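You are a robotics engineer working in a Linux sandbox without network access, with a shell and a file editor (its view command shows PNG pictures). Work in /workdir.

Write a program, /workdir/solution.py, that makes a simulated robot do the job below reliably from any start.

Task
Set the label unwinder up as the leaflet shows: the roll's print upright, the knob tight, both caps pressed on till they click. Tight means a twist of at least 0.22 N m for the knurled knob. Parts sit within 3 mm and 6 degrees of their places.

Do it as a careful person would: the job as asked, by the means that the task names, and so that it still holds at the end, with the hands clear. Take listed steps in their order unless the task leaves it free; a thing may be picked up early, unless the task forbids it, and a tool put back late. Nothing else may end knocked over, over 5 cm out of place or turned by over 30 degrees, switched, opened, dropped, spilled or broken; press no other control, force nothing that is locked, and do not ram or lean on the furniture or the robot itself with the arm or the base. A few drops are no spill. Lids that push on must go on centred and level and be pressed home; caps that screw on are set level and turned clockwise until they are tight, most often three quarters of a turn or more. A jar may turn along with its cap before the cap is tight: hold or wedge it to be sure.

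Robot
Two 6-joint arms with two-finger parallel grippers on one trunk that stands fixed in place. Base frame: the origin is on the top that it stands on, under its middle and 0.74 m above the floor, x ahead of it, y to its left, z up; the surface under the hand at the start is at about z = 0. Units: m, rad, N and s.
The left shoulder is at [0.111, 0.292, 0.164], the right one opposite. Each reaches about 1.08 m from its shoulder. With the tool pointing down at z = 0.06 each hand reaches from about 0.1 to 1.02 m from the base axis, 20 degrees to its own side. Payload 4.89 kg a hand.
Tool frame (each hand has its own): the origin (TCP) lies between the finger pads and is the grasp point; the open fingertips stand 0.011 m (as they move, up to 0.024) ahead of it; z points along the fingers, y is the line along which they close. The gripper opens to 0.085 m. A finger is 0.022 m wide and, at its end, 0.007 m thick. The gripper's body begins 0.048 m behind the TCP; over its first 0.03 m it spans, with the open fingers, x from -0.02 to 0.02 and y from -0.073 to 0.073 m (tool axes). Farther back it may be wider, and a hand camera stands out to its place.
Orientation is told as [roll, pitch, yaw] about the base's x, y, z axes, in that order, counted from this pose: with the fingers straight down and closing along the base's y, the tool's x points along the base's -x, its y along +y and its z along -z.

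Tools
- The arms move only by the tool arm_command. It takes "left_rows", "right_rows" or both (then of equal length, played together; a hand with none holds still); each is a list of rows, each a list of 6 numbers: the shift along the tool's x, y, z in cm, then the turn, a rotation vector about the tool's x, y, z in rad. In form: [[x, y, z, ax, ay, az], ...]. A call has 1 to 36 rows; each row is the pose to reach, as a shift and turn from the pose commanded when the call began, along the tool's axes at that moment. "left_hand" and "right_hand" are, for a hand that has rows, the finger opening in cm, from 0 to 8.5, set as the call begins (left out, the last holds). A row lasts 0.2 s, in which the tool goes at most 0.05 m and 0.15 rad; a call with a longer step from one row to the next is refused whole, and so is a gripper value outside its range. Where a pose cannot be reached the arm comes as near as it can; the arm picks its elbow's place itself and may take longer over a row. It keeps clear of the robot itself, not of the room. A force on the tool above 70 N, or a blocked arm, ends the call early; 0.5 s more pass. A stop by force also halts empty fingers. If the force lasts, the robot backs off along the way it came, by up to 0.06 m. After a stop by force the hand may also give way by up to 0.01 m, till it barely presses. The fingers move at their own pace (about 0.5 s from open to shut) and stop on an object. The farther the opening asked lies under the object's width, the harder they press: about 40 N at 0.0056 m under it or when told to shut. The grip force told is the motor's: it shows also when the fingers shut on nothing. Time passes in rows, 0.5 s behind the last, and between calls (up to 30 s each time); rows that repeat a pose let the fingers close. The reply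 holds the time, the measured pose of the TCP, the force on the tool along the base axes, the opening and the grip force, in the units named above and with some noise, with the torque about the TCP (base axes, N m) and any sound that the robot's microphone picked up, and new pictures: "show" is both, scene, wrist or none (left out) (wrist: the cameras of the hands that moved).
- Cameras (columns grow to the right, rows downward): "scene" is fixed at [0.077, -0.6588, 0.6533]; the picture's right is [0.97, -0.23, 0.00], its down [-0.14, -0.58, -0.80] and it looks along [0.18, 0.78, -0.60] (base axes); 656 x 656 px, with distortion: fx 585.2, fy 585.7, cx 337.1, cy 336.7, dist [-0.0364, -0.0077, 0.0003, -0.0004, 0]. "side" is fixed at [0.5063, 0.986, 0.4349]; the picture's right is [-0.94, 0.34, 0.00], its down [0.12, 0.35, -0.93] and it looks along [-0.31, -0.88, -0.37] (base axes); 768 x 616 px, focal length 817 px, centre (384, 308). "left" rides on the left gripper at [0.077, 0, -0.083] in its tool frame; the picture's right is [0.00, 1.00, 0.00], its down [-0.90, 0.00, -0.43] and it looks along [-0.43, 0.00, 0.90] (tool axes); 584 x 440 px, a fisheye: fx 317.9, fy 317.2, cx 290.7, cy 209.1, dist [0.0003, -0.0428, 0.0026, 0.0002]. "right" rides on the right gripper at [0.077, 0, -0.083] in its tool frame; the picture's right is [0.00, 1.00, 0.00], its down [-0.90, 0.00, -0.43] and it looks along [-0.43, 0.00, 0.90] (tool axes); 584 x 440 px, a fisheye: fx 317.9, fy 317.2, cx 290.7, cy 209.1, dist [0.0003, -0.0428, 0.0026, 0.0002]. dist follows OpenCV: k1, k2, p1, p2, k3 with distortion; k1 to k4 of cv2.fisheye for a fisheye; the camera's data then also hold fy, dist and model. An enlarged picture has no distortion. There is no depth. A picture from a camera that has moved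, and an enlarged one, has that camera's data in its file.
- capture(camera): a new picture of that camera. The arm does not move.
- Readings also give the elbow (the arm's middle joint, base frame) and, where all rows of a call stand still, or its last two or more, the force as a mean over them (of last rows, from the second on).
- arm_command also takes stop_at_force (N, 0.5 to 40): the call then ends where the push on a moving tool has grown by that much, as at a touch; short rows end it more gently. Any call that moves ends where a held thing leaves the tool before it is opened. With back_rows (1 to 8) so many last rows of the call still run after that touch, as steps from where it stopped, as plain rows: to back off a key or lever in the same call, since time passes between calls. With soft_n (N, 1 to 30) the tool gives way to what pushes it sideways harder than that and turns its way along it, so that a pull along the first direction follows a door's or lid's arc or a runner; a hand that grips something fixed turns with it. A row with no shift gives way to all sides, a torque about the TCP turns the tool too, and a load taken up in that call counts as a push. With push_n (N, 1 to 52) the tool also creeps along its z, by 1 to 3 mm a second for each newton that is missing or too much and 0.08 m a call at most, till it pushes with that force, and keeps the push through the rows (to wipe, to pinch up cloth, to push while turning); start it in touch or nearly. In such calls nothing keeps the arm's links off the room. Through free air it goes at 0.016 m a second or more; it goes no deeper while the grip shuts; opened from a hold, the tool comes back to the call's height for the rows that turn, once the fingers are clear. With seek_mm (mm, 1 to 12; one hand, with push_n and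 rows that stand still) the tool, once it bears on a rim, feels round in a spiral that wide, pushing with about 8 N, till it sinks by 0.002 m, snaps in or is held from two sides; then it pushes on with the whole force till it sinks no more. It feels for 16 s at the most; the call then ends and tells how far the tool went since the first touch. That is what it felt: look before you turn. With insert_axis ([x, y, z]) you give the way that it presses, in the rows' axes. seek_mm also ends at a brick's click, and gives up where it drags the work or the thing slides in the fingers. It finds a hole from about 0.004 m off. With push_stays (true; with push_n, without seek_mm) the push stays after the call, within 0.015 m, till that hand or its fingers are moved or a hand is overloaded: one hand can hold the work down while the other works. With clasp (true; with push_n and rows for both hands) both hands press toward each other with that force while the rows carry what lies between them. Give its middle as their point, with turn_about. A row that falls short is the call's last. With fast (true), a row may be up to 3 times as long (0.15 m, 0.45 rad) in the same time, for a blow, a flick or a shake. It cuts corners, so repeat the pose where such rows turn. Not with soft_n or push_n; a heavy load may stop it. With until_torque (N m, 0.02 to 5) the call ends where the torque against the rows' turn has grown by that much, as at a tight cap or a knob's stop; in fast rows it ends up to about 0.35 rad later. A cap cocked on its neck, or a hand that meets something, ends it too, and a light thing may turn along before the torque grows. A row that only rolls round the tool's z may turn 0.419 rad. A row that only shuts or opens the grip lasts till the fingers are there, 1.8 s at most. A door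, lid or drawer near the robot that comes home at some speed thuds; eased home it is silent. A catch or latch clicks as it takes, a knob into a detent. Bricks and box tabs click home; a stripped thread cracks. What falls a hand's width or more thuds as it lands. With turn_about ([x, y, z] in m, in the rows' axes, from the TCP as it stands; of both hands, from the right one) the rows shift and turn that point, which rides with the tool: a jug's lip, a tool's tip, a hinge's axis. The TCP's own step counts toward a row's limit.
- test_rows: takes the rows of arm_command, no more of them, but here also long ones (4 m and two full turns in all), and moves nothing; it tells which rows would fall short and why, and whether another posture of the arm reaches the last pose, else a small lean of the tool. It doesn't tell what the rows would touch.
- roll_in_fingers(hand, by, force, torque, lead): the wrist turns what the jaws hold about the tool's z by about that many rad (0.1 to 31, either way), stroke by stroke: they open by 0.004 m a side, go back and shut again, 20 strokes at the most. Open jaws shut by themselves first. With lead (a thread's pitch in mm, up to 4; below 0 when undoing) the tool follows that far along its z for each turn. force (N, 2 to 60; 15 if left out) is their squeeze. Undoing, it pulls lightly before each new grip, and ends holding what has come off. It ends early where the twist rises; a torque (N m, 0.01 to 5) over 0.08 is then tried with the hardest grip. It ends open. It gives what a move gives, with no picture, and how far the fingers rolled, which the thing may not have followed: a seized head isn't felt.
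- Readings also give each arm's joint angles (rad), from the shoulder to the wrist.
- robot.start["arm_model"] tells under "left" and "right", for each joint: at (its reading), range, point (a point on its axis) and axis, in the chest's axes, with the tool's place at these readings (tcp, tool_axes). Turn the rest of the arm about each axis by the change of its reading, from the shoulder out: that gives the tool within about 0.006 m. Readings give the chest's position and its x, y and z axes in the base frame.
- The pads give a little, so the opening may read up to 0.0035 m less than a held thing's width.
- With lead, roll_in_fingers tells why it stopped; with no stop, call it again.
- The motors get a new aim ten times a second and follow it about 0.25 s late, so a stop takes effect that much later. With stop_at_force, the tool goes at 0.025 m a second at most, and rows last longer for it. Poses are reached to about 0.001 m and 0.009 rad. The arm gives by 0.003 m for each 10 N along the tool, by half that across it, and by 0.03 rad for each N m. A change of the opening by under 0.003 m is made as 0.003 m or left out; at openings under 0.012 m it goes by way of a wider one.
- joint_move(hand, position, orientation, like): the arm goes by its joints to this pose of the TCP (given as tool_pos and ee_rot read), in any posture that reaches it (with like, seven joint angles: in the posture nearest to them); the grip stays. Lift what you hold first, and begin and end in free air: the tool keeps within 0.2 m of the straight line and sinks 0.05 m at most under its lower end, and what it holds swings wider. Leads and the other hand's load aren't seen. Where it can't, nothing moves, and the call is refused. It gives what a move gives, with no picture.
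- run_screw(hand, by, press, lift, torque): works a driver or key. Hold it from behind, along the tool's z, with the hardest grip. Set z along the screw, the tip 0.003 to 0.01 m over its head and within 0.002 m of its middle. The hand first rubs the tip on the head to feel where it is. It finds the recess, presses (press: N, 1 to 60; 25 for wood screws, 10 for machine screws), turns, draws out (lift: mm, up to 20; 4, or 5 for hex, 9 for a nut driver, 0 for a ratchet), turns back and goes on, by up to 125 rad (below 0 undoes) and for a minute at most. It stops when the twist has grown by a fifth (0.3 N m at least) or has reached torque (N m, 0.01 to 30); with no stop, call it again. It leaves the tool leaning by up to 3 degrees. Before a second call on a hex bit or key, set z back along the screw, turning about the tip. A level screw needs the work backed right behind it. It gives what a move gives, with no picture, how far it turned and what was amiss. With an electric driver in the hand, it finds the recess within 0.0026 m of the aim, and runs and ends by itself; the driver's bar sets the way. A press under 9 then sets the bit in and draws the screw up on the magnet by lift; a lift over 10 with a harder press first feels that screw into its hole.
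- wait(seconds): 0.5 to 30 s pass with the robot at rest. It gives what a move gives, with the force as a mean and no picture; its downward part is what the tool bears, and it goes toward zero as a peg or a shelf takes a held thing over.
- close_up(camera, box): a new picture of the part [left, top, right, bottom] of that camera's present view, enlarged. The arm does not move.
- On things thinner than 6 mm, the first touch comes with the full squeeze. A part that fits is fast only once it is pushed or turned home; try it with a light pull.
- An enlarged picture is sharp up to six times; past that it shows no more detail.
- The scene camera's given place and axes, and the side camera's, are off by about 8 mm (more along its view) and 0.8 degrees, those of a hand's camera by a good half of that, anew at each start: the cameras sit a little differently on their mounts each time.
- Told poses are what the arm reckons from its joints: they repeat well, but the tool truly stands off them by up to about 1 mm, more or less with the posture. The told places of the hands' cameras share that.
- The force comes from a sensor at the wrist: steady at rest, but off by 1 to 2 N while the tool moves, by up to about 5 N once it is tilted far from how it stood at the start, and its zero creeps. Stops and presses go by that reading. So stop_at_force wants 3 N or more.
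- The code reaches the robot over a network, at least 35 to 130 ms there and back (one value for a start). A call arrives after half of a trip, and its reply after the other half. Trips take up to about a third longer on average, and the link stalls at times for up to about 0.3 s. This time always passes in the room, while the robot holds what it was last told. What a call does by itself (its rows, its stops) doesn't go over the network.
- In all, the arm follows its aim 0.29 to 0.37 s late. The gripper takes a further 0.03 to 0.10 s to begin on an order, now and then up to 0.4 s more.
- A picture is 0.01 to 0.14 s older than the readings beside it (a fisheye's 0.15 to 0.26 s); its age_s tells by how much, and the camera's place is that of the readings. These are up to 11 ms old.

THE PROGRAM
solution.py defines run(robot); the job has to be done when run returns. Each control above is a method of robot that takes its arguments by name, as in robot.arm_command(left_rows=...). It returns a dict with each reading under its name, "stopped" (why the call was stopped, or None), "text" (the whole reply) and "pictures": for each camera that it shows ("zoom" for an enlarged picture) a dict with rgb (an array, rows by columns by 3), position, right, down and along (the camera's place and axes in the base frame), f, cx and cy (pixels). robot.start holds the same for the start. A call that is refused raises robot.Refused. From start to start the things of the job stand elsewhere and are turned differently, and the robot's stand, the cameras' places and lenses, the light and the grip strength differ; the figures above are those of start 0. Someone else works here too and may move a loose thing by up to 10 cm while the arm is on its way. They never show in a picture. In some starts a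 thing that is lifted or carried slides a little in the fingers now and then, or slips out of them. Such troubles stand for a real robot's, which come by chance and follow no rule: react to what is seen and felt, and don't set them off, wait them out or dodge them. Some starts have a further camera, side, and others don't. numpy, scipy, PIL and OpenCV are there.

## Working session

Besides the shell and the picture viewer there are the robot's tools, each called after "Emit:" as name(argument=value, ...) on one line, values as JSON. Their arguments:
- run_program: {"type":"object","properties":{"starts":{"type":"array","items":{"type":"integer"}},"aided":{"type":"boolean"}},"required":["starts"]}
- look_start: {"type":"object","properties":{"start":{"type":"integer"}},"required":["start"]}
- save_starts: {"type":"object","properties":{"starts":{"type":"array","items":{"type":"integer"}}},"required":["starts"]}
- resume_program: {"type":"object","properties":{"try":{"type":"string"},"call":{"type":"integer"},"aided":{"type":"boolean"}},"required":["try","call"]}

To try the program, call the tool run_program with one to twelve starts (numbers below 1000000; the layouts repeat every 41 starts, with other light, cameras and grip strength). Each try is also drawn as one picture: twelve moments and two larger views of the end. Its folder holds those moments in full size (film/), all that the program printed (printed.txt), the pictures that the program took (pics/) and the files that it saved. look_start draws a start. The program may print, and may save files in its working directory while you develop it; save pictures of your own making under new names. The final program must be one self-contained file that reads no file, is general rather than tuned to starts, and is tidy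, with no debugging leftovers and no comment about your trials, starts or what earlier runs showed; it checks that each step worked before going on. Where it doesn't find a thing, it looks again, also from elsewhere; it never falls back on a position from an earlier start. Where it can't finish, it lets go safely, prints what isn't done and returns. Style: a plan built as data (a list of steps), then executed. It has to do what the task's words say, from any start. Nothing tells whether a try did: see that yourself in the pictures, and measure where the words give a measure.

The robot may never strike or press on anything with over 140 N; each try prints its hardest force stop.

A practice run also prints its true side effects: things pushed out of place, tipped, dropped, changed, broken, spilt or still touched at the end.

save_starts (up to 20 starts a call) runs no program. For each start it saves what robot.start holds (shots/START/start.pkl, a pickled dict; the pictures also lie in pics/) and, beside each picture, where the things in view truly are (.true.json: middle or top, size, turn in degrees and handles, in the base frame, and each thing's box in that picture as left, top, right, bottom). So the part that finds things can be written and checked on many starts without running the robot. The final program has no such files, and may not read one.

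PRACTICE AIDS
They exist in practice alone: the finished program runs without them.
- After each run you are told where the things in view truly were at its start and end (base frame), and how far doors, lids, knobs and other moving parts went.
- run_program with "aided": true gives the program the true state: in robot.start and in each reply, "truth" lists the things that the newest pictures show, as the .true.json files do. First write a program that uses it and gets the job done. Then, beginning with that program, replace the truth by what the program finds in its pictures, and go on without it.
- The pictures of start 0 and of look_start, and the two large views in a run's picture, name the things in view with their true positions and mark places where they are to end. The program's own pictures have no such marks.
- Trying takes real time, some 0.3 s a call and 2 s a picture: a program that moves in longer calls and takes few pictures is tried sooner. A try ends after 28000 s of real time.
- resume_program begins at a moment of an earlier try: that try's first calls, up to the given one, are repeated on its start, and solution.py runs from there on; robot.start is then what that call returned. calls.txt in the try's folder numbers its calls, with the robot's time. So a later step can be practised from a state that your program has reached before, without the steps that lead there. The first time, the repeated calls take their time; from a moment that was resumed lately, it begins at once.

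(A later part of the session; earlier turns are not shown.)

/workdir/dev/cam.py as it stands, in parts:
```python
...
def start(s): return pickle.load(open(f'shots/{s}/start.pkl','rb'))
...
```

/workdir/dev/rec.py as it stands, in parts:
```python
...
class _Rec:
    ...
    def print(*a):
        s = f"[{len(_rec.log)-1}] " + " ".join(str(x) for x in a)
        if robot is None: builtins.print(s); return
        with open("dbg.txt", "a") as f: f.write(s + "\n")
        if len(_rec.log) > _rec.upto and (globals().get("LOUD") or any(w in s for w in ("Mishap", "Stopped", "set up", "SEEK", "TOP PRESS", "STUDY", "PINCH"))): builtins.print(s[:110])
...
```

Emit:
run_program(starts=[635,636,637,638,639,640,641,642,643,644,645,646])

```text
start 635: the program ran to its end; ended at 600 s after 283 calls; force stops 1, the hardest at 70 N; side effects: none; picture: runs/048_start635/film.png
truly, at the start (base frame, m): hub flange middle [0.149, 0.16, 0.025], turned -156.0 degrees; basil label roll middle [0.187, -0.022, 0.023], turned -33.0 degrees; cover flange middle [0.385, 0.299, 0.009], turned 178.0 degrees; guide roller middle [0.464, -0.055, 0.025], turned 79.0 degrees; guide roller middle [0.179, -0.239, 0.025], turned 153.0 degrees; peel plate middle [0.36, -0.219, 0.036], turned -126.0 degrees; knurled knob middle [0.335, 0.482, 0.009], turned -83.0 degrees; retaining cap middle [0.445, -0.253, 0.008], turned 161.0 degrees; retaining cap middle [0.267, -0.122, 0.008], turned 142.0 degrees; leaflet middle [0.627, 0.063, 0.133], turned -91.0 degrees; plate stand middle [0.36, -0.219, 0.008], turned -126.0 degrees
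truly, at the end (base frame, m): hub flange middle [0.335, 0.12, 0.041], turned -171.0 degrees; basil label roll middle [0.335, 0.121, 0.042], turned -32.0 degrees; cover flange middle [0.335, 0.12, 0.075], turned 179.0 degrees; guide roller middle [0.375, 0.024, 0.041], turned 78.0 degrees; guide roller middle [0.3, -0.005, 0.041], turned 124.0 degrees; peel plate middle [0.335, -0.057, 0.04], turned 0.0 degrees; knurled knob middle [0.335, 0.12, 0.092], turned -158.0 degrees; retaining cap middle [0.375, 0.025, 0.075], turned 176.0 degrees; retaining cap middle [0.3, -0.005, 0.075], turned -174.0 degrees
Mishap: the knob does not come tight.
The label unwinder is set up.

start 636: the program ran to its end; ended at 590 s after 271 calls; force stops 0; side effects: none; picture: runs/048_start636/film.png
truly, at the start (base frame, m): hub flange middle [0.269, 0.227, 0.025], turned -81.0 degrees; basil label roll middle [0.373, 0.342, 0.023], turned 15.0 degrees; cover flange middle [0.42, 0.216, 0.009], turned -156.0 degrees; guide roller middle [0.222, -0.259, 0.025], turned -118.0 degrees; guide roller middle [0.31, -0.202, 0.025], turned 39.0 degrees; peel plate middle [0.358, -0.289, 0.036], turned -69.0 degrees; knurled knob middle [0.153, -0.004, 0.009], turned 5.0 degrees; retaining cap middle [0.205, -0.005, 0.008], turned 145.0 degrees; retaining cap middle [0.466, 0.084, 0.008], turned -85.0 degrees; leaflet middle [0.617, 0.017, 0.133], turned -92.0 degrees; plate stand middle [0.358, -0.289, 0.008], turned -69.0 degrees; thick roller middle [0.31, -0.392, 0.03], turned -90.0 degrees
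truly, at the end (base frame, m): hub flange middle [0.335, 0.07, 0.041], turned -82.0 degrees; basil label roll middle [0.336, 0.07, 0.042], turned 14.0 degrees; cover flange middle [0.335, 0.07, 0.075], turned -155.0 degrees; guide roller middle [0.376, -0.025, 0.041], turned -103.0 degrees; guide roller middle [0.3, -0.056, 0.041], turned 144.0 degrees; peel plate middle [0.335, -0.107, 0.04], turned 0.0 degrees; knurled knob middle [0.335, 0.07, 0.092], turned 118.0 degrees; retaining cap middle [0.3, -0.055, 0.075], turned 146.0 degrees; retaining cap middle [0.375, -0.025, 0.075], turned -85.0 degrees
The label unwinder is set up.

start 637: the program ran to its end; ended at 683 s after 315 calls; force stops 0; side effects: none; picture: runs/048_start637/film.png
truly, at the start (base frame, m): hub flange middle [0.118, 0.176, 0.025], turned 6.0 degrees; basil label roll middle [0.216, 0.345, 0.023], turned 34.0 degrees; cover flange middle [0.345, 0.273, 0.009], turned -72.0 degrees; guide roller middle [0.095, -0.293, 0.025], turned 66.0 degrees; guide roller middle [0.394, -0.179, 0.025], turned -132.0 degrees; peel plate middle [0.268, -0.232, 0.036], turned -86.0 degrees; knurled knob middle [0.133, 0.296, 0.009], turned -51.0 degrees; retaining cap middle [0.098, -0.021, 0.008], turned 148.0 degrees; retaining cap middle [0.464, -0.234, 0.008], turned 63.0 degrees; leaflet middle [0.568, 0.086, 0.133], turned -93.0 degrees; plate stand middle [0.268, -0.232, 0.008], turned -86.0 degrees
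truly, at the end (base frame, m): hub flange middle [0.285, 0.07, 0.041], turned -8.0 degrees; basil label roll middle [0.285, 0.07, 0.042], turned 19.0 degrees; cover flange middle [0.285, 0.07, 0.075], turned -72.0 degrees; guide roller middle [0.325, -0.025, 0.041], turned -70.0 degrees; guide roller middle [0.25, -0.055, 0.041], turned -71.0 degrees; peel plate middle [0.285, -0.107, 0.04], turned 0.0 degrees; knurled knob middle [0.285, 0.07, 0.092], turned -111.0 degrees; retaining cap middle [0.325, -0.025, 0.075], turned -113.0 degrees; retaining cap middle [0.25, -0.055, 0.075], turned 62.0 degrees
The label unwinder is set up.

start 638: the program ran to its end; ended at 622 s after 308 calls; force stops 0; side effects: none; picture: runs/048_start638/film.png
truly, at the start (base frame, m): hub flange middle [0.101, 0.118, 0.025], turned -33.0 degrees; basil label roll middle [0.182, 0.395, 0.023], turned 98.0 degrees; cover flange middle [0.412, 0.31, 0.009], turned -165.0 degrees; guide roller middle [0.255, -0.187, 0.025], turned 141.0 degrees; guide roller middle [0.169, -0.031, 0.025], turned -121.0 degrees; peel plate middle [0.327, -0.196, 0.036], turned -91.0 degrees; knurled knob middle [0.235, 0.317, 0.009], turned 142.0 degrees; retaining cap middle [0.11, -0.048, 0.008], turned -71.0 degrees; retaining cap middle [0.091, -0.169, 0.008], turned 69.0 degrees; leaflet middle [0.57, -0.055, 0.133], turned -90.0 degrees; plate stand middle [0.327, -0.196, 0.008], turned -91.0 degrees; thumb nut middle [0.385, -0.465, 0.009], turned -90.0 degrees; thick roller middle [0.26, -0.392, 0.03], turned -90.0 degrees; thinnest roller middle [0.26, -0.45, 0.03], turned -90.0 degrees; thumb nut middle [0.385, -0.545, 0.009], turned -90.0 degrees; roller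 rack middle [0.26, -0.48, 0.017], turned -90.0 degrees
truly, at the end (base frame, m): hub flange middle [0.285, 0.07, 0.041], turned -17.0 degrees; basil label roll middle [0.286, 0.071, 0.042], turned -96.0 degrees; cover flange middle [0.285, 0.07, 0.075], turned -165.0 degrees; guide roller middle [0.326, -0.025, 0.041], turned 81.0 degrees; guide roller middle [0.251, -0.055, 0.041], turned 164.0 degrees; peel plate middle [0.285, -0.107, 0.04], turned 180.0 degrees; knurled knob middle [0.285, 0.07, 0.092], turned 101.0 degrees; retaining cap middle [0.25, -0.055, 0.075], turned -131.0 degrees; retaining cap middle [0.325, -0.025, 0.075], turned 86.0 degrees
The label unwinder is set up.

start 639: the program ran to its end; ended at 772 s after 344 calls; force stops 0; side effects: none; picture: runs/048_start639/film.png
truly, at the start (base frame, m): hub flange middle [0.456, 0.371, 0.025], turned 56.0 degrees; basil label roll middle [0.254, 0.24, 0.023], turned 126.0 degrees; cover flange middle [0.395, 0.169, 0.009], turned 128.0 degrees; guide roller middle [0.109, -0.158, 0.025], turned -161.0 degrees; guide roller middle [0.119, -0.057, 0.025], turned 95.0 degrees; peel plate middle [0.392, -0.221, 0.036], turned -119.0 degrees; knurled knob middle [0.113, 0.045, 0.009], turned 137.0 degrees; retaining cap middle [0.245, -0.304, 0.008], turned -25.0 degrees; retaining cap middle [0.29, -0.237, 0.008], turned -146.0 degrees; leaflet middle [0.578, 0.042, 0.133], turned -91.0 degrees; plate stand middle [0.392, -0.221, 0.008], turned -119.0 degrees
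truly, at the end (base frame, m): hub flange middle [0.285, 0.071, 0.041], turned 56.0 degrees; basil label roll middle [0.286, 0.071, 0.042], turned 135.0 degrees; cover flange middle [0.285, 0.07, 0.075], turned 128.0 degrees; guide roller middle [0.325, -0.025, 0.041], turned 93.0 degrees; guide roller middle [0.25, -0.055, 0.041], turned 6.0 degrees; peel plate middle [0.285, -0.107, 0.04], turned 0.0 degrees; knurled knob middle [0.285, 0.07, 0.092], turned -57.0 degrees; retaining cap middle [0.325, -0.025, 0.075], turned -10.0 degrees; retaining cap middle [0.25, -0.055, 0.075], turned -115.0 degrees
Mishap: the right arm was stopped on its way: stopped in row 7 (right hand): the held thing left the tool; the commanded pose is now the measured one.
Mishap: the left arm was stopped on its way: stopped in row 7 (left hand): the held thing left the tool; the commanded pose is now the measured one.
The label unwinder is set up.

start 640: the program ran to its end; ended at 578 s after 276 calls; force stops 0; side effects: none; picture: runs/048_start640/film.png
truly, at the start (base frame, m): hub flange middle [0.159, 0.019, 0.025], turned 112.0 degrees; basil label roll middle [0.208, 0.371, 0.023], turned -64.0 degrees; cover flange middle [0.364, 0.222, 0.009], turned -110.0 degrees; guide roller middle [0.428, -0.007, 0.025], turned -115.0 degrees; guide roller middle [0.425, -0.161, 0.025], turned -20.0 degrees; peel plate middle [0.343, -0.184, 0.036], turned -91.0 degrees; knurled knob middle [0.445, 0.377, 0.009], turned 37.0 degrees; retaining cap middle [0.261, -0.18, 0.008], turned 135.0 degrees; retaining cap middle [0.124, -0.19, 0.008], turned 64.0 degrees; leaflet middle [0.574, 0.035, 0.133], turned -90.0 degrees; plate stand middle [0.343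, -0.184, 0.008], turned -91.0 degrees; thumb nut middle [0.385, -0.465, 0.009], turned -90.0 degrees; thick roller middle [0.26, -0.392, 0.03], turned -90.0 degrees
truly, at the end (base frame, m): hub flange middle [0.285, 0.07, 0.041], turned 96.0 degrees; basil label roll middle [0.285, 0.07, 0.042], turned -49.0 degrees; cover flange middle [0.285, 0.07, 0.075], turned -110.0 degrees; guide roller middle [0.325, -0.025, 0.041], turned -9.0 degrees; guide roller middle [0.25, -0.056, 0.041], turned 40.0 degrees; peel plate middle [0.285, -0.107, 0.04], turned 0.0 degrees; knurled knob middle [0.285, 0.07, 0.092], turned 10.0 degrees; retaining cap middle [0.25, -0.055, 0.075], turned 120.0 degrees; retaining cap middle [0.325, -0.025, 0.075], turned 79.0 degrees
The label unwinder is set up.

start 641: the program ran to its end; ended at 609 s after 275 calls; force stops 0; side effects: none; picture: runs/048_start641/film.png
truly, at the start (base frame, m): hub flange middle [0.46, 0.545, 0.025], turned -128.0 degrees; basil label roll middle [0.246, 0.359, 0.023], turned -133.0 degrees; cover flange middle [0.396, 0.375, 0.009], turned -128.0 degrees; guide roller middle [0.236, 0.026, 0.025], turned -25.0 degrees; guide roller middle [0.139, 0.11, 0.025], turned -78.0 degrees; peel plate middle [0.463, -0.058, 0.036], turned -126.0 degrees; knurled knob middle [0.198, 0.249, 0.009], turned -16.0 degrees; retaining cap middle [0.135, -0.12, 0.008], turned 137.0 degrees; retaining cap middle [0.058, 0.066, 0.008], turned -30.0 degrees; plate stand middle [0.463, -0.058, 0.008], turned -126.0 degrees; leaflet middle [0.608, 0.219, 0.133], turned -84.0 degrees; thick roller middle [0.31, -0.242, 0.03], turned -90.0 degrees
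truly, at the end (base frame, m): hub flange middle [0.335, 0.22, 0.041], turned -173.0 degrees; basil label roll middle [0.334, 0.221, 0.042], turned -148.0 degrees; cover flange middle [0.334, 0.22, 0.075], turned -127.0 degrees; guide roller middle [0.375, 0.125, 0.041], turned 49.0 degrees; guide roller middle [0.3, 0.095, 0.041], turned -63.0 degrees; peel plate middle [0.335, 0.043, 0.04], turned 180.0 degrees; knurled knob middle [0.335, 0.22, 0.092], turned 170.0 degrees; retaining cap middle [0.3, 0.095, 0.075], turned 122.0 degrees; retaining cap middle [0.375, 0.125, 0.075], turned -180.0 degrees
The label unwinder is set up.

start 642: the program ran to its end; ended at 614 s after 291 calls; force stops 0; side effects: none; picture: runs/048_start642/film.png
truly, at the start (base frame, m): hub flange middle [0.16, 0.296, 0.025], turned 65.0 degrees; basil label roll middle [0.211, 0.448, 0.023], turned -5.0 degrees; cover flange middle [0.425, 0.369, 0.009], turned -78.0 degrees; guide roller middle [0.176, -0.102, 0.025], turned -92.0 degrees; guide roller middle [0.217, 0.154, 0.025], turned -22.0 degrees; peel plate middle [0.448, -0.169, 0.036], turned -81.0 degrees; knurled knob middle [0.274, 0.356, 0.009], turned -38.0 degrees; retaining cap middle [0.454, 0.069, 0.008], turned 179.0 degrees; retaining cap middle [0.176, 0.044, 0.008], turned 166.0 degrees; leaflet middle [0.617, 0.086, 0.133], turned -88.0 degrees; plate stand middle [0.448, -0.169, 0.008], turned -81.0 degrees
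truly, at the end (base frame, m): hub flange middle [0.336, 0.12, 0.041], turned 50.0 degrees; basil label roll middle [0.336, 0.12, 0.042], turned 145.0 degrees; cover flange middle [0.335, 0.119, 0.075], turned -123.0 degrees; guide roller middle [0.375, 0.024, 0.041], turned 178.0 degrees; guide roller middle [0.3, -0.006, 0.041], turned 52.0 degrees; peel plate middle [0.335, -0.057, 0.04], turned -180.0 degrees; knurled knob middle [0.335, 0.12, 0.092], turned -82.0 degrees; retaining cap middle [0.375, 0.025, 0.075], turned -121.0 degrees; retaining cap middle [0.3, -0.005, 0.075], turned 151.0 degrees
The label unwinder is set up.

start 643: the program ran to its end; ended at 568 s after 282 calls; force stops 0; side effects: none; picture: runs/048_start643/film.png
truly, at the start (base frame, m): hub flange middle [0.139, 0.048, 0.025], turned 91.0 degrees; basil label roll middle [0.172, 0.302, 0.023], turned -112.0 degrees; cover flange middle [0.33, 0.297, 0.009], turned 105.0 degrees; guide roller middle [0.246, -0.118, 0.025], turned 23.0 degrees; guide roller middle [0.394, -0.25, 0.025], turned -112.0 degrees; peel plate middle [0.444, -0.12, 0.036], turned -103.0 degrees; knurled knob middle [0.447, 0.289, 0.009], turned -173.0 degrees; retaining cap middle [0.293, -0.27, 0.008], turned 110.0 degrees; retaining cap middle [0.33, -0.116, 0.008], turned -66.0 degrees; leaflet middle [0.611, 0.062, 0.133], turned -89.0 degrees; plate stand middle [0.444, -0.12, 0.008], turned -103.0 degrees; thumb nut middle [0.435, -0.415, 0.009], turned -90.0 degrees
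truly, at the end (base frame, m): hub flange middle [0.335, 0.12, 0.041], turned 151.0 degrees; basil label roll middle [0.335, 0.121, 0.042], turned -126.0 degrees; cover flange middle [0.335, 0.12, 0.075], turned 105.0 degrees; guide roller middle [0.375, 0.026, 0.041], turned -66.0 degrees; guide roller middle [0.301, -0.005, 0.041], turned -21.0 degrees; peel plate middle [0.334, -0.057, 0.04], turned 180.0 degrees; knurled knob middle [0.335, 0.12, 0.092], turned 150.0 degrees; retaining cap middle [0.375, 0.025, 0.075], turned 171.0 degrees; retaining cap middle [0.3, -0.005, 0.075], turned -112.0 degrees
The label unwinder is set up.

start 644: the program ran to its end; ended at 950 s after 425 calls; force stops 0; side effects: none; picture: runs/048_start644/film.png
truly, at the start (base frame, m): hub flange middle [0.087, 0.114, 0.025], turned -172.0 degrees; basil label roll middle [0.42, 0.347, 0.023], turned 117.0 degrees; cover flange middle [0.278, 0.228, 0.009], turned -83.0 degrees; guide roller middle [0.178, 0.02, 0.025], turned 126.0 degrees; guide roller middle [0.405, -0.019, 0.025], turned 43.0 degrees; peel plate middle [0.335, -0.202, 0.036], turned -94.0 degrees; knurled knob middle [0.322, 0.322, 0.009], turned -159.0 degrees; retaining cap middle [0.427, -0.139, 0.008], turned -146.0 degrees; retaining cap middle [0.398, -0.185, 0.008], turned -149.0 degrees; leaflet middle [0.577, 0.047, 0.133], turned -90.0 degrees; plate stand middle [0.335, -0.202, 0.008], turned -94.0 degrees
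truly, at the end (base frame, m): hub flange middle [0.285, 0.069, 0.041], turned 128.0 degrees; basil label roll middle [0.285, 0.07, 0.042], turned 118.0 degrees; cover flange middle [0.285, 0.07, 0.075], turned -84.0 degrees; guide roller middle [0.325, -0.025, 0.041], turned -44.0 degrees; guide roller middle [0.25, -0.056, 0.041], turned 104.0 degrees; peel plate middle [0.285, -0.107, 0.04], turned 180.0 degrees; knurled knob middle [0.285, 0.07, 0.092], turned -148.0 degrees; retaining cap middle [0.325, -0.025, 0.075], turned -87.0 degrees; retaining cap middle [0.25, -0.055, 0.075], turned -119.0 degrees
Mishap: the right arm was stopped on its way: stopped in row 7 (right hand): the held thing left the tool; the commanded pose is now the measured one.
Mishap: the right arm was stopped on its way: stopped in row 7 (right hand): the held thing left the tool; the commanded pose is now the measured one.
The label unwinder is set up.

start 645: the program ran to its end; ended at 3282 s after 1473 calls; force stops 0; side effects: none; picture: runs/048_start645/film.png
truly, at the start (base frame, m): hub flange middle [0.216, 0.216, 0.025], turned -84.0 degrees; basil label roll middle [0.357, 0.391, 0.023], turned -20.0 degrees; cover flange middle [0.362, 0.22, 0.009], turned 112.0 degrees; guide roller middle [0.402, 0.087, 0.025], turned -17.0 degrees; guide roller middle [0.282, -0.334, 0.025], turned -168.0 degrees; peel plate middle [0.321, -0.239, 0.036], turned -108.0 degrees; knurled knob middle [0.072, 0.126, 0.009], turned -58.0 degrees; retaining cap middle [0.247, -0.182, 0.008], turned 39.0 degrees; retaining cap middle [0.4, -0.063, 0.008], turned -177.0 degrees; leaflet middle [0.575, 0.126, 0.133], turned -89.0 degrees; plate stand middle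 [0.321, -0.239, 0.008], turned -108.0 degrees
truly, at the end (base frame, m): hub flange middle [0.285, 0.07, 0.041], turned -99.0 degrees; basil label roll middle [0.285, 0.069, 0.042], turned -26.0 degrees; cover flange middle [0.285, 0.07, 0.075], turned 93.0 degrees; guide roller middle [0.402, 0.087, 0.025], turned -17.0 degrees; guide roller middle [0.147, -0.388, 0.013], turned -139.0 degrees; peel plate middle [0.321, -0.239, 0.036], turned -108.0 degrees; knurled knob middle [0.285, 0.07, 0.092], turned -120.0 degrees; retaining cap middle [0.247, -0.182, 0.008], turned 39.0 degrees; retaining cap middle [0.4, -0.063, 0.008], turned -177.0 degrees
Mishap: the left arm was stopped on its way: stopped in row 7 (left hand): the held thing left the tool; the commanded pose is now the measured one.
Mishap: no hand gets at the white roller.
Mishap: no hand gets at the white roller.
Mishap: the white roller is not to be seen.
Mishap: the white roller is not to be seen.
Mishap: the white roller is not to be seen.
Mishap: no hand gets at the white roller.
Mishap: the white roller is not to be seen.
Stopped: the white roller could not be fitted. Not done: white roller, blue roller, white roller's cap, blue roller's cap, peel plate.

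start 646: the program ran to its end; ended at 586 s after 265 calls; force stops 0; side effects: none; picture: runs/048_start646/film.png
truly, at the start (base frame, m): hub flange middle [0.179, 0.295, 0.025], turned -81.0 degrees; basil label roll middle [0.29, 0.407, 0.023], turned -86.0 degrees; cover flange middle [0.359, 0.249, 0.009], turned -91.0 degrees; guide roller middle [0.404, -0.104, 0.025], turned 147.0 degrees; guide roller middle [0.114, -0.021, 0.025], turned -22.0 degrees; peel plate middle [0.375, -0.206, 0.036], turned -90.0 degrees; knurled knob middle [0.412, 0.376, 0.009], turned -142.0 degrees; retaining cap middle [0.295, -0.245, 0.008], turned 32.0 degrees; retaining cap middle [0.474, -0.141, 0.008], turned -171.0 degrees; leaflet middle [0.543, 0.109, 0.133], turned -93.0 degrees; plate stand middle [0.375, -0.206, 0.008], turned -90.0 degrees
truly, at the end (base frame, m): hub flange middle [0.285, 0.071, 0.041], turned -95.0 degrees; basil label roll middle [0.285, 0.07, 0.042], turned -101.0 degrees; cover flange middle [0.285, 0.07, 0.075], turned -91.0 degrees; guide roller middle [0.325, -0.025, 0.041], turned 88.0 degrees; guide roller middle [0.25, -0.055, 0.041], turned -82.0 degrees; peel plate middle [0.285, -0.107, 0.04], turned 180.0 degrees; knurled knob middle [0.285, 0.07, 0.092], turned -153.0 degrees; retaining cap middle [0.25, -0.055, 0.075], turned 61.0 degrees; retaining cap middle [0.325, -0.025, 0.075], turned -5.0 degrees
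The label unwinder is set up.
```

View /workdir/runs/048_start645/film.png

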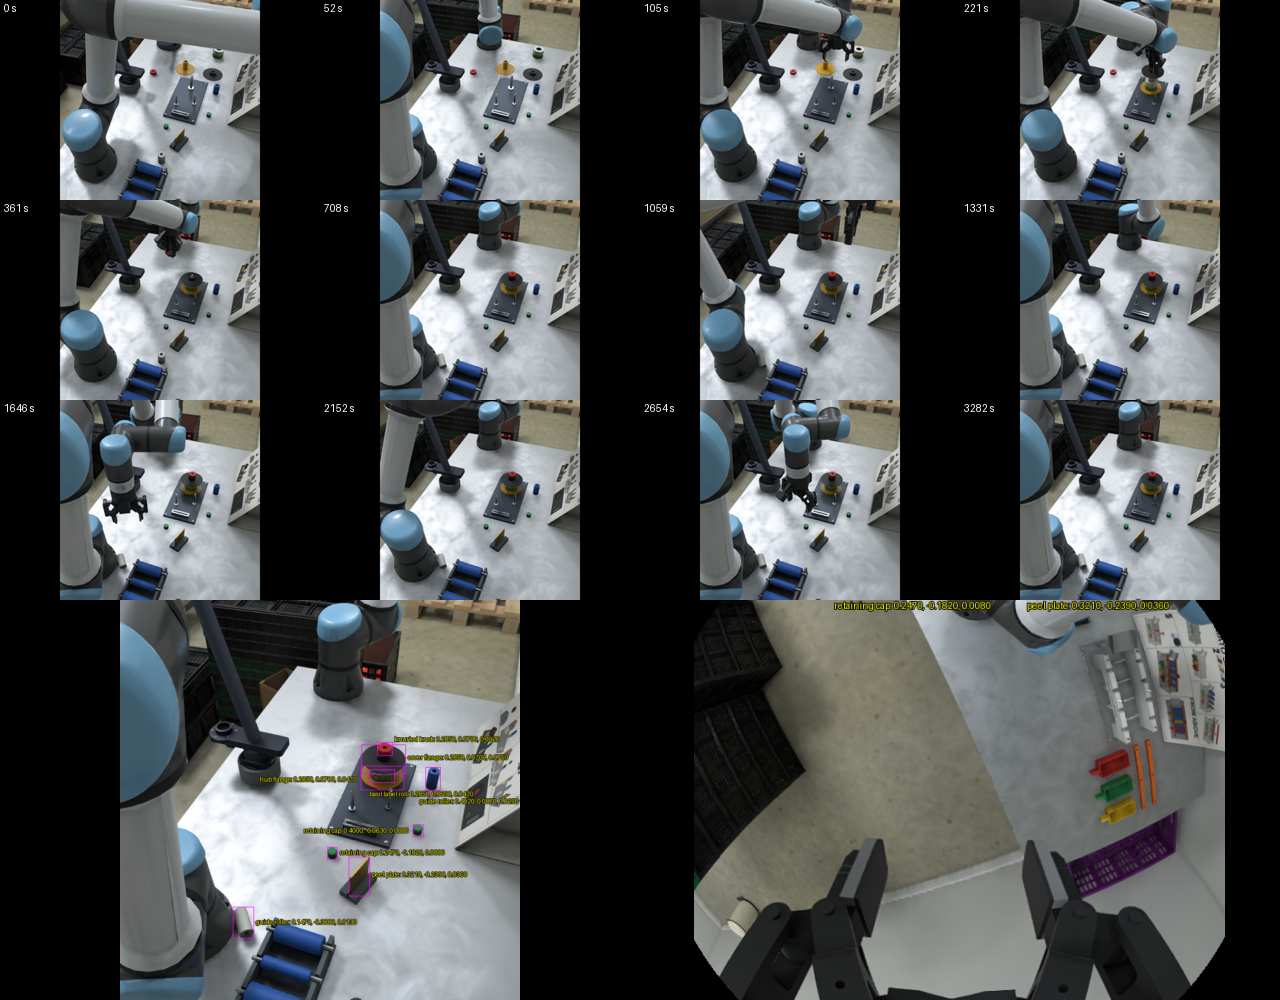

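```bash
cd /workdir/runs/048_start635; ls; grep -n -i "roll_in\|force\|stop" calls.txt | head -60; sed -n 1,5p calls.txt
```

```text
calls.txt
film
film.png
pics
printed.txt
solution.py
154:154 318.8 s roll_in_fingers
156:156 365.1 s roll_in_fingers
170:170 432.9 s roll_in_fingers
1 0.1 s test_rows
2 2.8 s arm_command
3 2.8 s test_rows
4 7.7 s arm_command
5 7.8 s test_rows
```

```bash
cd /workdir/runs/048_start635; sed -n 140,182p calls.txt; ls pics | sed -n 1,200p | tr '\n' ' '; ls film; cat /workdir/dev/build.sh; ls /workdir/dev
```

```text
140 235.2 s capture
141 236.2 s close_up
142 237.7 s arm_command
143 242.2 s arm_command
144 242.3 s close_up
145 244.0 s arm_command
146 244.1 s close_up
147 244.2 s test_rows
148 246.3 s arm_command
149 246.4 s test_rows
150 250.3 s arm_command
151 250.4 s close_up
152 251.9 s arm_command
153 253.5 s arm_command
154 318.8 s roll_in_fingers
155 320.3 s arm_command
156 365.1 s roll_in_fingers
157 366.6 s arm_command
158 368.1 s arm_command
159 370.8 s arm_command
160 372.2 s arm_command
161 374.1 s arm_command
162 375.6 s arm_command
163 375.7 s test_rows
164 377.6 s arm_command
165 377.7 s close_up
166 377.8 s close_up
167 382.3 s arm_command
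168 384.6 s arm_command
169 384.7 s close_up
170 432.9 s roll_in_fingers
171 434.4 s arm_command
172 436.1 s arm_command
173 437.2 s arm_command
174 438.4 s arm_command
175 440.3 s arm_command
176 440.4 s close_up
177 443.0 s arm_command
178 443.1 s test_rows
179 446.8 s arm_command
180 446.9 s capture
181 447.9 s close_up
182 449.4 s arm_command
000_left.json 000_left.png 000_right.json 000_right.png 000_scene.json 000_scene.png 000_side.json 000_side.png 008_right.json 008_right.png 012_right.json 012_right.png 015_right.json 015_right.png 019_right.json 019_right.png 022_right.json 022_right.png 026_right.json 026_right.png 037_left.json 037_left.png 040_left.json 040_left.png 044_left.json 044_left.png 047_left.json 047_left.png 051_left.json 051_left.png 056_zoom.json 056_zoom.png 059_zoom.json 059_zoom.png 063_zoom.json 063_zoom.png 066_zoom.json 066_zoom.png 078_zoom.json 078_zoom.png 081_zoom.json 081_zoom.png 085_zoom.json 085_zoom.png 088_zoom.json 088_zoom.png 093_right.json 093_right.png 094_zoom.json 094_zoom.png 098_zoom.json 098_zoom.png 100_zoom.json 100_zoom.png 105_zoom.json 105_zoom.png 111_zoom.json 111_zoom.png 116_right.json 116_right.png 117_zoom.json 117_zoom.png 121_zoom.json 121_zoom.png 123_zoom.json 123_zoom.png 128_zoom.json 128_zoom.png 134_zoom.json 134_zoom.png 138_right.json 138_right.png 139_zoom.json 139_zoom.png 143_zoom.json 143_zoom.png 145_zoom.json 145_zoom.png 151_zoom.json 151_zoom.png 156_zoom.json 156_zoom.png 167_left.json 167_left.png 168_zoom.json 168_zoom.png 171_zoom.json 171_zoom.png 173_zoom.json 173_zoom.png 179_zoom.json 179_zoom.png 195_zoom.json 195_zoom.png 196_zoom.json 196_zoom.png 200_zoom.json 200_zoom.png 208_zoom.json 208_zoom.png 212_left.json 212_left.png 213_zoom.json 213_zoom.png 216_zoom.json 216_zoom.png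 218_zoom.json 218_zoom.png 224_zoom.json 224_zoom.png 227_zoom.json 227_zoom.png 233_zoom.json 233_zoom.png 237_left.json 237_left.png 238_zoom.json 238_zoom.png 241_zoom.json 241_zoom.png 243_zoom.json 243_zoom.png 248_zoom.json 248_zoom.png 254_zoom.json 254_zoom.png 258_left.json 258_left.png 259_zoom.json 259_zoom.png 262_zoom.json 262_zoom.png 264_zoom.json 264_zoom.png 269_zoom.json 269_zoom.png 275_zoom.json 275_zoom.png 279_left.json 279_left.png 280_zoom.json 280_zoom.png 283_zoom.json 283_zoom.png 285_zoom.json 285_zoom.png 290_zoom.json 290_zoom.png 295_zoom.json 295_zoom.png 300_left.json 300_left.png 301_zoom.json 301_zoom.png 304_zoom.json 304_zoom.png 306_zoom.json 306_zoom.png 311_zoom.json 311_zoom.png 316_zoom.json 316_zoom.png 00_0s.png
01_25s.png
02_43s.png
03_65s.png
04_87s.png
05_134s.png
06_165s.png
07_208s.png
08_250s.png
09_433s.png
10_507s.png
11_600s.png
#!/bin/bash
# build.sh [runfile|-] [replayRunPrefix upto]   (dev build, with recorder)
cd /workdir; R=${1:--}; [ "$R" = - ] && R=$(ls dev/src/9*.py)
{ cat dev/src/[0-8]*.py $R; [ -n "$2" ] && echo "REPLAY='$(ls -d /workdir/runs/$2* | head -1)/log.pkl'; UPTO=$3"; cat dev/rec.py; } > solution.py; python3 -m py_compile solution.py
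H.py
L.py
R.py
S.py
base0.py
build.sh
c1.py
cam.py
col.py
col2.py
drop_tail.py
e1.py
e10.py
e11.py
e12.py
e13.py
e2.py
e3.py
e4.py
e5.py
e6.py
e7.py
e8.py
e9.py
ev.py
exp_drop.py
exp_fault.py
exp_grip.py
exp_jump.py
exp_near.py
exp_peel.py
exp_pins.py
exp_seat.py
exp_way.py
fault_tail.py
fault_tail2.py
final.sh
final_v9.py
fs.py
h1.py
holds.py
holds1.pkl
holds1.py
holds2.py
holds3.pkl
hub.png
jump_tail.py
lean1.py
lint.py
m1.py
mc.pkl
mc.py
mc2.py
near_tail.py
o.png
o1.py
p1.py
peel.png
peel.py
peel2.py
peel3.py
peel4.py
peel_tail.py
pins_tail.py
rec.py
scenes.pkl
scenes.py
seat_tail.py
seats.py
sheet.png
sheet.py
sheet2.png
show.py
slides.py
slips.py
slot1.py
src
src_v17
src_v4
src_v5
src_v6
src_v7
src_v8
sub.py
sv.pkl
sv.py
sv2.py
t.py
t1.py
t10.py
t11.py
t12.py
t13.py
t14.py
t15.py
t2.py
t3.py
t4.py
t5.py
t6.py
t7.py
t8.py
t9.py
way_tail.py
x1.py
x2.py
x3.py
x4.py
x5.py
x6.py
x7.py
```

View /workdir/runs/048_start635/film.png

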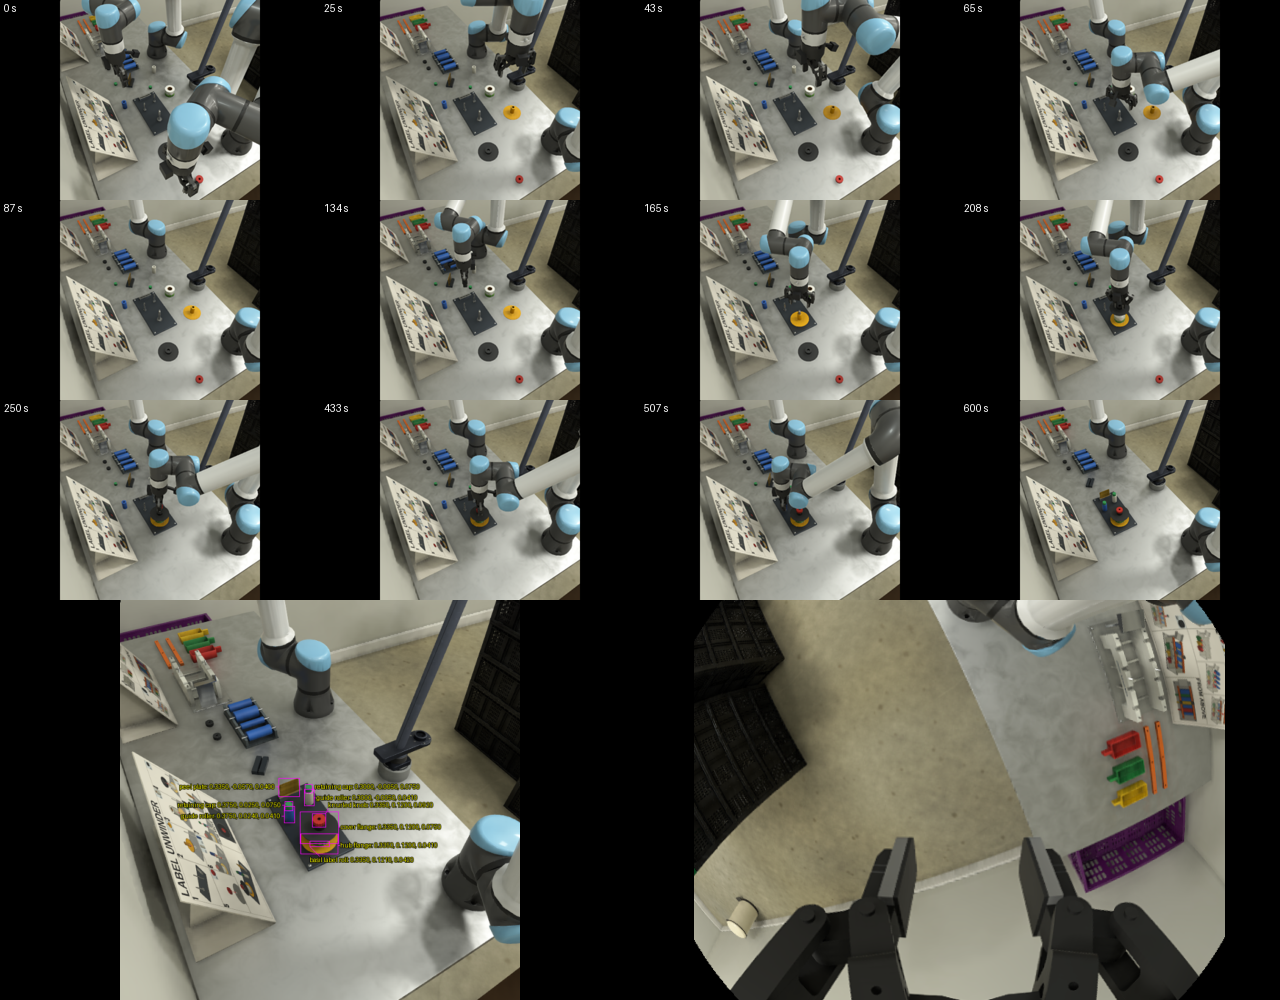

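```bash
cd /workdir/dev && cat rec.py && ./build.sh - && cat L.py R.py | head -120
```

```text
# ---- dev only
import pickle, os, time, traceback, builtins
np.set_printoptions(suppress=True, linewidth=200, precision=4)
def _pack(r):
    r = dict(r)
    if r.get("pictures"):
        r["pictures"] = {k: {**v, "rgb": cv2.imencode(".png", np.asarray(v["rgb"]), [16, 1])[1]} for k, v in r["pictures"].items()}
    return r
def _unpack(r):
    r = dict(r)
    if r.get("pictures"):
        r["pictures"] = {k: {**v, "rgb": cv2.imdecode(v["rgb"], 1)} for k, v in r["pictures"].items()}
    return r
class _Done(BaseException): pass
class _Rec:
    def __init__(self, robot, replay=None, upto=None):
        self.robot, self.Refused = robot, (robot.Refused if robot else type("Refused", (Exception,), {}))
        self.old = pickle.load(open(replay, "rb")) if replay else None
        self.upto = (upto if upto is not None else len(self.old) - 1) if replay else 0
        self.start = _unpack(self.old[0][2]) if replay else robot.start
        self.log = [("start", {}, _pack(self.start))]
    def __getattr__(self, name):
        def call(**kw):
            n = len(self.log)
            if n <= self.upto:
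                oname, okw, r = self.old[n]
                if oname != name:
                    print("REPLAY MISMATCH", n, oname, name); raise _Done()
                self.log.append(self.old[n])
                if isinstance(r, str): raise self.Refused(r)
                return _unpack(r)
            if self.robot is None: raise _Done()
            try: r = getattr(self.robot, name)(**kw)
            except self.Refused as e:
                self.log.append((name, kw, str(e))); raise
            self.log.append((name, kw, _pack(r)))
            return r
        return call
_run = run
def run(robot, replay=globals().get("REPLAY"), upto=globals().get("UPTO")):
    global _rec, print
    _rec = _Rec(robot, replay, upto)
    def print(*a):
        s = f"[{len(_rec.log)-1}] " + " ".join(str(x) for x in a)
        if robot is None: builtins.print(s); return
        with open("dbg.txt", "a") as f: f.write(s + "\n")
        if len(_rec.log) > _rec.upto and (globals().get("LOUD") or any(w in s for w in ("Mishap", "Stopped", "set up", "SEEK", "TOP PRESS", "STUDY", "PINCH"))): builtins.print(s[:110])
    try: _run(_rec)
    except _Done: pass
    except Exception: builtins.print(traceback.format_exc()[-1500:])
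    finally:
        if robot is not None: pickle.dump(_rec.log, open("log.pkl", "wb"))
import sys,glob,json,time,pickle; sys.path.insert(0,'/workdir/dev')
from scipy.optimize import least_squares
from cam import loadpic, things, start
from sheet import sheet
for f in sorted(glob.glob('/workdir/dev/src/[0-8]*.py')): exec(compile(open(f).read(),f,'exec'))
np.set_printoptions(suppress=True,linewidth=200,precision=4)
def draw(view,shape,place,reach=None,k=1):
    im=cv2.resize(view.rgb.astype(np.uint8),None,fx=k,fy=k,interpolation=cv2.INTER_CUBIC); e=shape.outline(view,place); px,_=edge_pixels(view,place,e)
    for p in px:
        if np.abs(p).max()<2000: cv2.circle(im,tuple((((p+.5)*k-.5)*16).astype(int)),16,(255,0,255),-1,cv2.LINE_AA,4)
    return im
from L import *
exec(open('/workdir/dev/rec.py').read().split('_run = run')[0].replace('import pickle, os, time,','import pickle, os,'))
class Log:
    def __init__(s,run):
        s.dir=sorted(glob.glob(f'/workdir/runs/{run}'))[-1]; s.log=pickle.load(open(s.dir+'/log.pkl','rb'))
        class FR: start=_unpack(s.log[0][2])
        s.rig=Rig(FR)
        import re,os
        for l in (open(s.dir+'/dbg.txt') if os.path.exists(s.dir+'/dbg.txt') else []):
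            if 'CAL' in l:
                A=getattr(s.rig,l.split()[2]); v=[np.array(x.split(),float) for x in re.findall(r'\[([-\d. e+]+)\]',l)]
                A.plate=placing(v[1][0],v[1][1],0,v[1][2]); A.mount=v[2]
    def at(s,i):
        s.rig.reply=[r for n,k,r in s.log[:i+1] if not isinstance(r,str) and 'left_tool_pos' in r][-1]
    def arm(s,i):
        k=s.log[i][1]; return getattr(s.rig,k.get('camera') or k.get('hand') or ('left' if 'left_rows' in k else 'right'))
    def view(s,i):
        s.at(i); return s.arm(i).view_of(list(_unpack(s.log[i][2])['pictures'].values())[0])
    def idx(s,*names): return [i for i,e in enumerate(s.log) if e[0] in names]
    def truth(s,i,name): return [t for t in s.log[i][2].get('truth',[]) if name in t['name']]
def small(im,k=.5,t=''):
    im=cv2.resize(np.asarray(im,np.uint8),None,fx=k,fy=k,interpolation=cv2.INTER_AREA); cv2.putText(im,str(t),(3,14),0,.5,(255,0,0),1); return im
```

Emit:
run_program(starts=[635,645])

```text
start 635: the program ran to its end; ended at 575 s after 268 calls; force stops 0; side effects: none; picture: runs/049_start635/film.png
truly, at the start (base frame, m): hub flange middle [0.149, 0.16, 0.025], turned -156.0 degrees; basil label roll middle [0.187, -0.022, 0.023], turned -33.0 degrees; cover flange middle [0.385, 0.299, 0.009], turned 178.0 degrees; guide roller middle [0.464, -0.055, 0.025], turned 79.0 degrees; guide roller middle [0.179, -0.239, 0.025], turned 153.0 degrees; peel plate middle [0.36, -0.219, 0.036], turned -126.0 degrees; knurled knob middle [0.335, 0.482, 0.009], turned -83.0 degrees; retaining cap middle [0.445, -0.253, 0.008], turned 161.0 degrees; retaining cap middle [0.267, -0.122, 0.008], turned 142.0 degrees; leaflet middle [0.627, 0.063, 0.133], turned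 -91.0 degrees; plate stand middle [0.36, -0.219, 0.008], turned -126.0 degrees
truly, at the end (base frame, m): hub flange middle [0.335, 0.12, 0.041], turned -172.0 degrees; basil label roll middle [0.335, 0.121, 0.042], turned -32.0 degrees; cover flange middle [0.334, 0.12, 0.075], turned 180.0 degrees; guide roller middle [0.375, 0.024, 0.041], turned 78.0 degrees; guide roller middle [0.3, -0.006, 0.041], turned 123.0 degrees; peel plate middle [0.335, -0.057, 0.04], turned 0.0 degrees; knurled knob middle [0.335, 0.12, 0.092], turned -166.0 degrees; retaining cap middle [0.375, 0.025, 0.075], turned 175.0 degrees; retaining cap middle [0.3, -0.005, 0.075], turned -173.0 degrees
[264] The label unwinder is set up.

start 645: the program ran to its end; ended at 614 s after 273 calls; force stops 0; side effects: none; picture: runs/049_start645/film.png
truly, at the start (base frame, m): hub flange middle [0.216, 0.216, 0.025], turned -84.0 degrees; basil label roll middle [0.357, 0.391, 0.023], turned -20.0 degrees; cover flange middle [0.362, 0.22, 0.009], turned 112.0 degrees; guide roller middle [0.402, 0.087, 0.025], turned -17.0 degrees; guide roller middle [0.282, -0.334, 0.025], turned -168.0 degrees; peel plate middle [0.321, -0.239, 0.036], turned -108.0 degrees; knurled knob middle [0.072, 0.126, 0.009], turned -58.0 degrees; retaining cap middle [0.247, -0.182, 0.008], turned 39.0 degrees; retaining cap middle [0.4, -0.063, 0.008], turned -177.0 degrees; leaflet middle [0.575, 0.126, 0.133], turned -89.0 degrees; plate stand middle [0.321, -0.239, 0.008], turned -108.0 degrees
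truly, at the end (base frame, m): hub flange middle [0.286, 0.07, 0.041], turned -99.0 degrees; basil label roll middle [0.286, 0.07, 0.042], turned -24.0 degrees; cover flange middle [0.286, 0.07, 0.075], turned 111.0 degrees; guide roller middle [0.325, -0.024, 0.041], turned 97.0 degrees; guide roller middle [0.25, -0.055, 0.041], turned 148.0 degrees; peel plate middle [0.285, -0.107, 0.04], turned 0.0 degrees; knurled knob middle [0.285, 0.07, 0.092], turned -51.0 degrees; retaining cap middle [0.325, -0.025, 0.075], turned 39.0 degrees; retaining cap middle [0.25, -0.055, 0.075], turned 139.0 degrees
[269] The label unwinder is set up.
```

```bash
cd /workdir && cat > solution.py <<'EOF'
def run(robot):
    print(robot.start["text"][:1500])
EOF
```

```text
(no output)
```

Emit:
resume_program(try="048_start635", call=156)

```text
start 635: the program ran to its end; ended at 365 s after 0 calls; force stops 1, the hardest at 70 N; side effects: reel knob is still touched; picture: runs/050_start635/film.png
truly, at the start (base frame, m): hub flange middle [0.149, 0.16, 0.025], turned -156.0 degrees; basil label roll middle [0.187, -0.022, 0.023], turned -33.0 degrees; cover flange middle [0.385, 0.299, 0.009], turned 178.0 degrees; guide roller middle [0.464, -0.055, 0.025], turned 79.0 degrees; guide roller middle [0.179, -0.239, 0.025], turned 153.0 degrees; peel plate middle [0.36, -0.219, 0.036], turned -126.0 degrees; knurled knob middle [0.335, 0.482, 0.009], turned -83.0 degrees; retaining cap middle [0.445, -0.253, 0.008], turned 161.0 degrees; retaining cap middle [0.267, -0.122, 0.008], turned 142.0 degrees; leaflet middle [0.627, 0.063, 0.133], turned -91.0 degrees; plate stand middle [0.36, -0.219, 0.008], turned -126.0 degrees
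truly, at the end (base frame, m): hub flange middle [0.335, 0.12, 0.041], turned -171.0 degrees; basil label roll middle [0.335, 0.121, 0.042], turned -32.0 degrees; cover flange middle [0.335, 0.12, 0.075], turned 179.0 degrees; guide roller middle [0.464, -0.055, 0.025], turned 79.0 degrees; guide roller middle [0.179, -0.239, 0.025], turned 153.0 degrees; peel plate middle [0.36, -0.219, 0.036], turned -126.0 degrees; knurled knob middle [0.335, 0.12, 0.094], turned 75.0 degrees; retaining cap middle [0.445, -0.253, 0.008], turned 161.0 degrees; retaining cap middle [0.267, -0.122, 0.008], turned 142.0 degrees; leaflet middle [0.627, 0.063, 0.133], turned -91.0 degrees; plate stand middle [0.36, -0.219, 0.008], turned -126.0 degrees
time: 365.1
left_tool_pos: [0.3347, 0.1194, 0.1109]
left_ee_rot: [-0.012, -0.016, 0.002]
left_contact_force: [0.1, 0.1, -0.2]
left_wrist_torque: [0.1, -0.02, -0.04]
left_width: 0.0327
left_grasp_force: 36.5
left_joint angles: [0.492, -0.077, 0.0, 2.297, 2.238, 1.567, 0.494]
left_elbow: [0.0282, 0.4291, 0.588]
right_tool_pos: [-0.0872, -0.6458, 0.68]
right_ee_rot: [0.007, 0.0, -2.004]
right_contact_force: [0.2, -0.1, 0.6]
right_wrist_torque: [0.02, 0.04, 0.0]
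right_width: 0.0459
right_grasp_force: 0.0
right_joint angles: [-2.674, -0.152, 0.0, 0.682, 0.527, 1.566, -0.672]
right_elbow: [0.1211, -0.3971, 0.5841]
chest position: [0.0001, 0.0, 0.1641]
chest axes: [[1.0, 0.0, 0.0], [0.0, 1.0, 0.0], [0.0, 0.0, 1.0]]
stops so far: 1, the hardest at 70 N
stopped: the force on the tool passed its limit at 70 N (the readings are from after the stop); the commanded pose is now the measured one
fingers rolled: 9.425
strokes: 4
```

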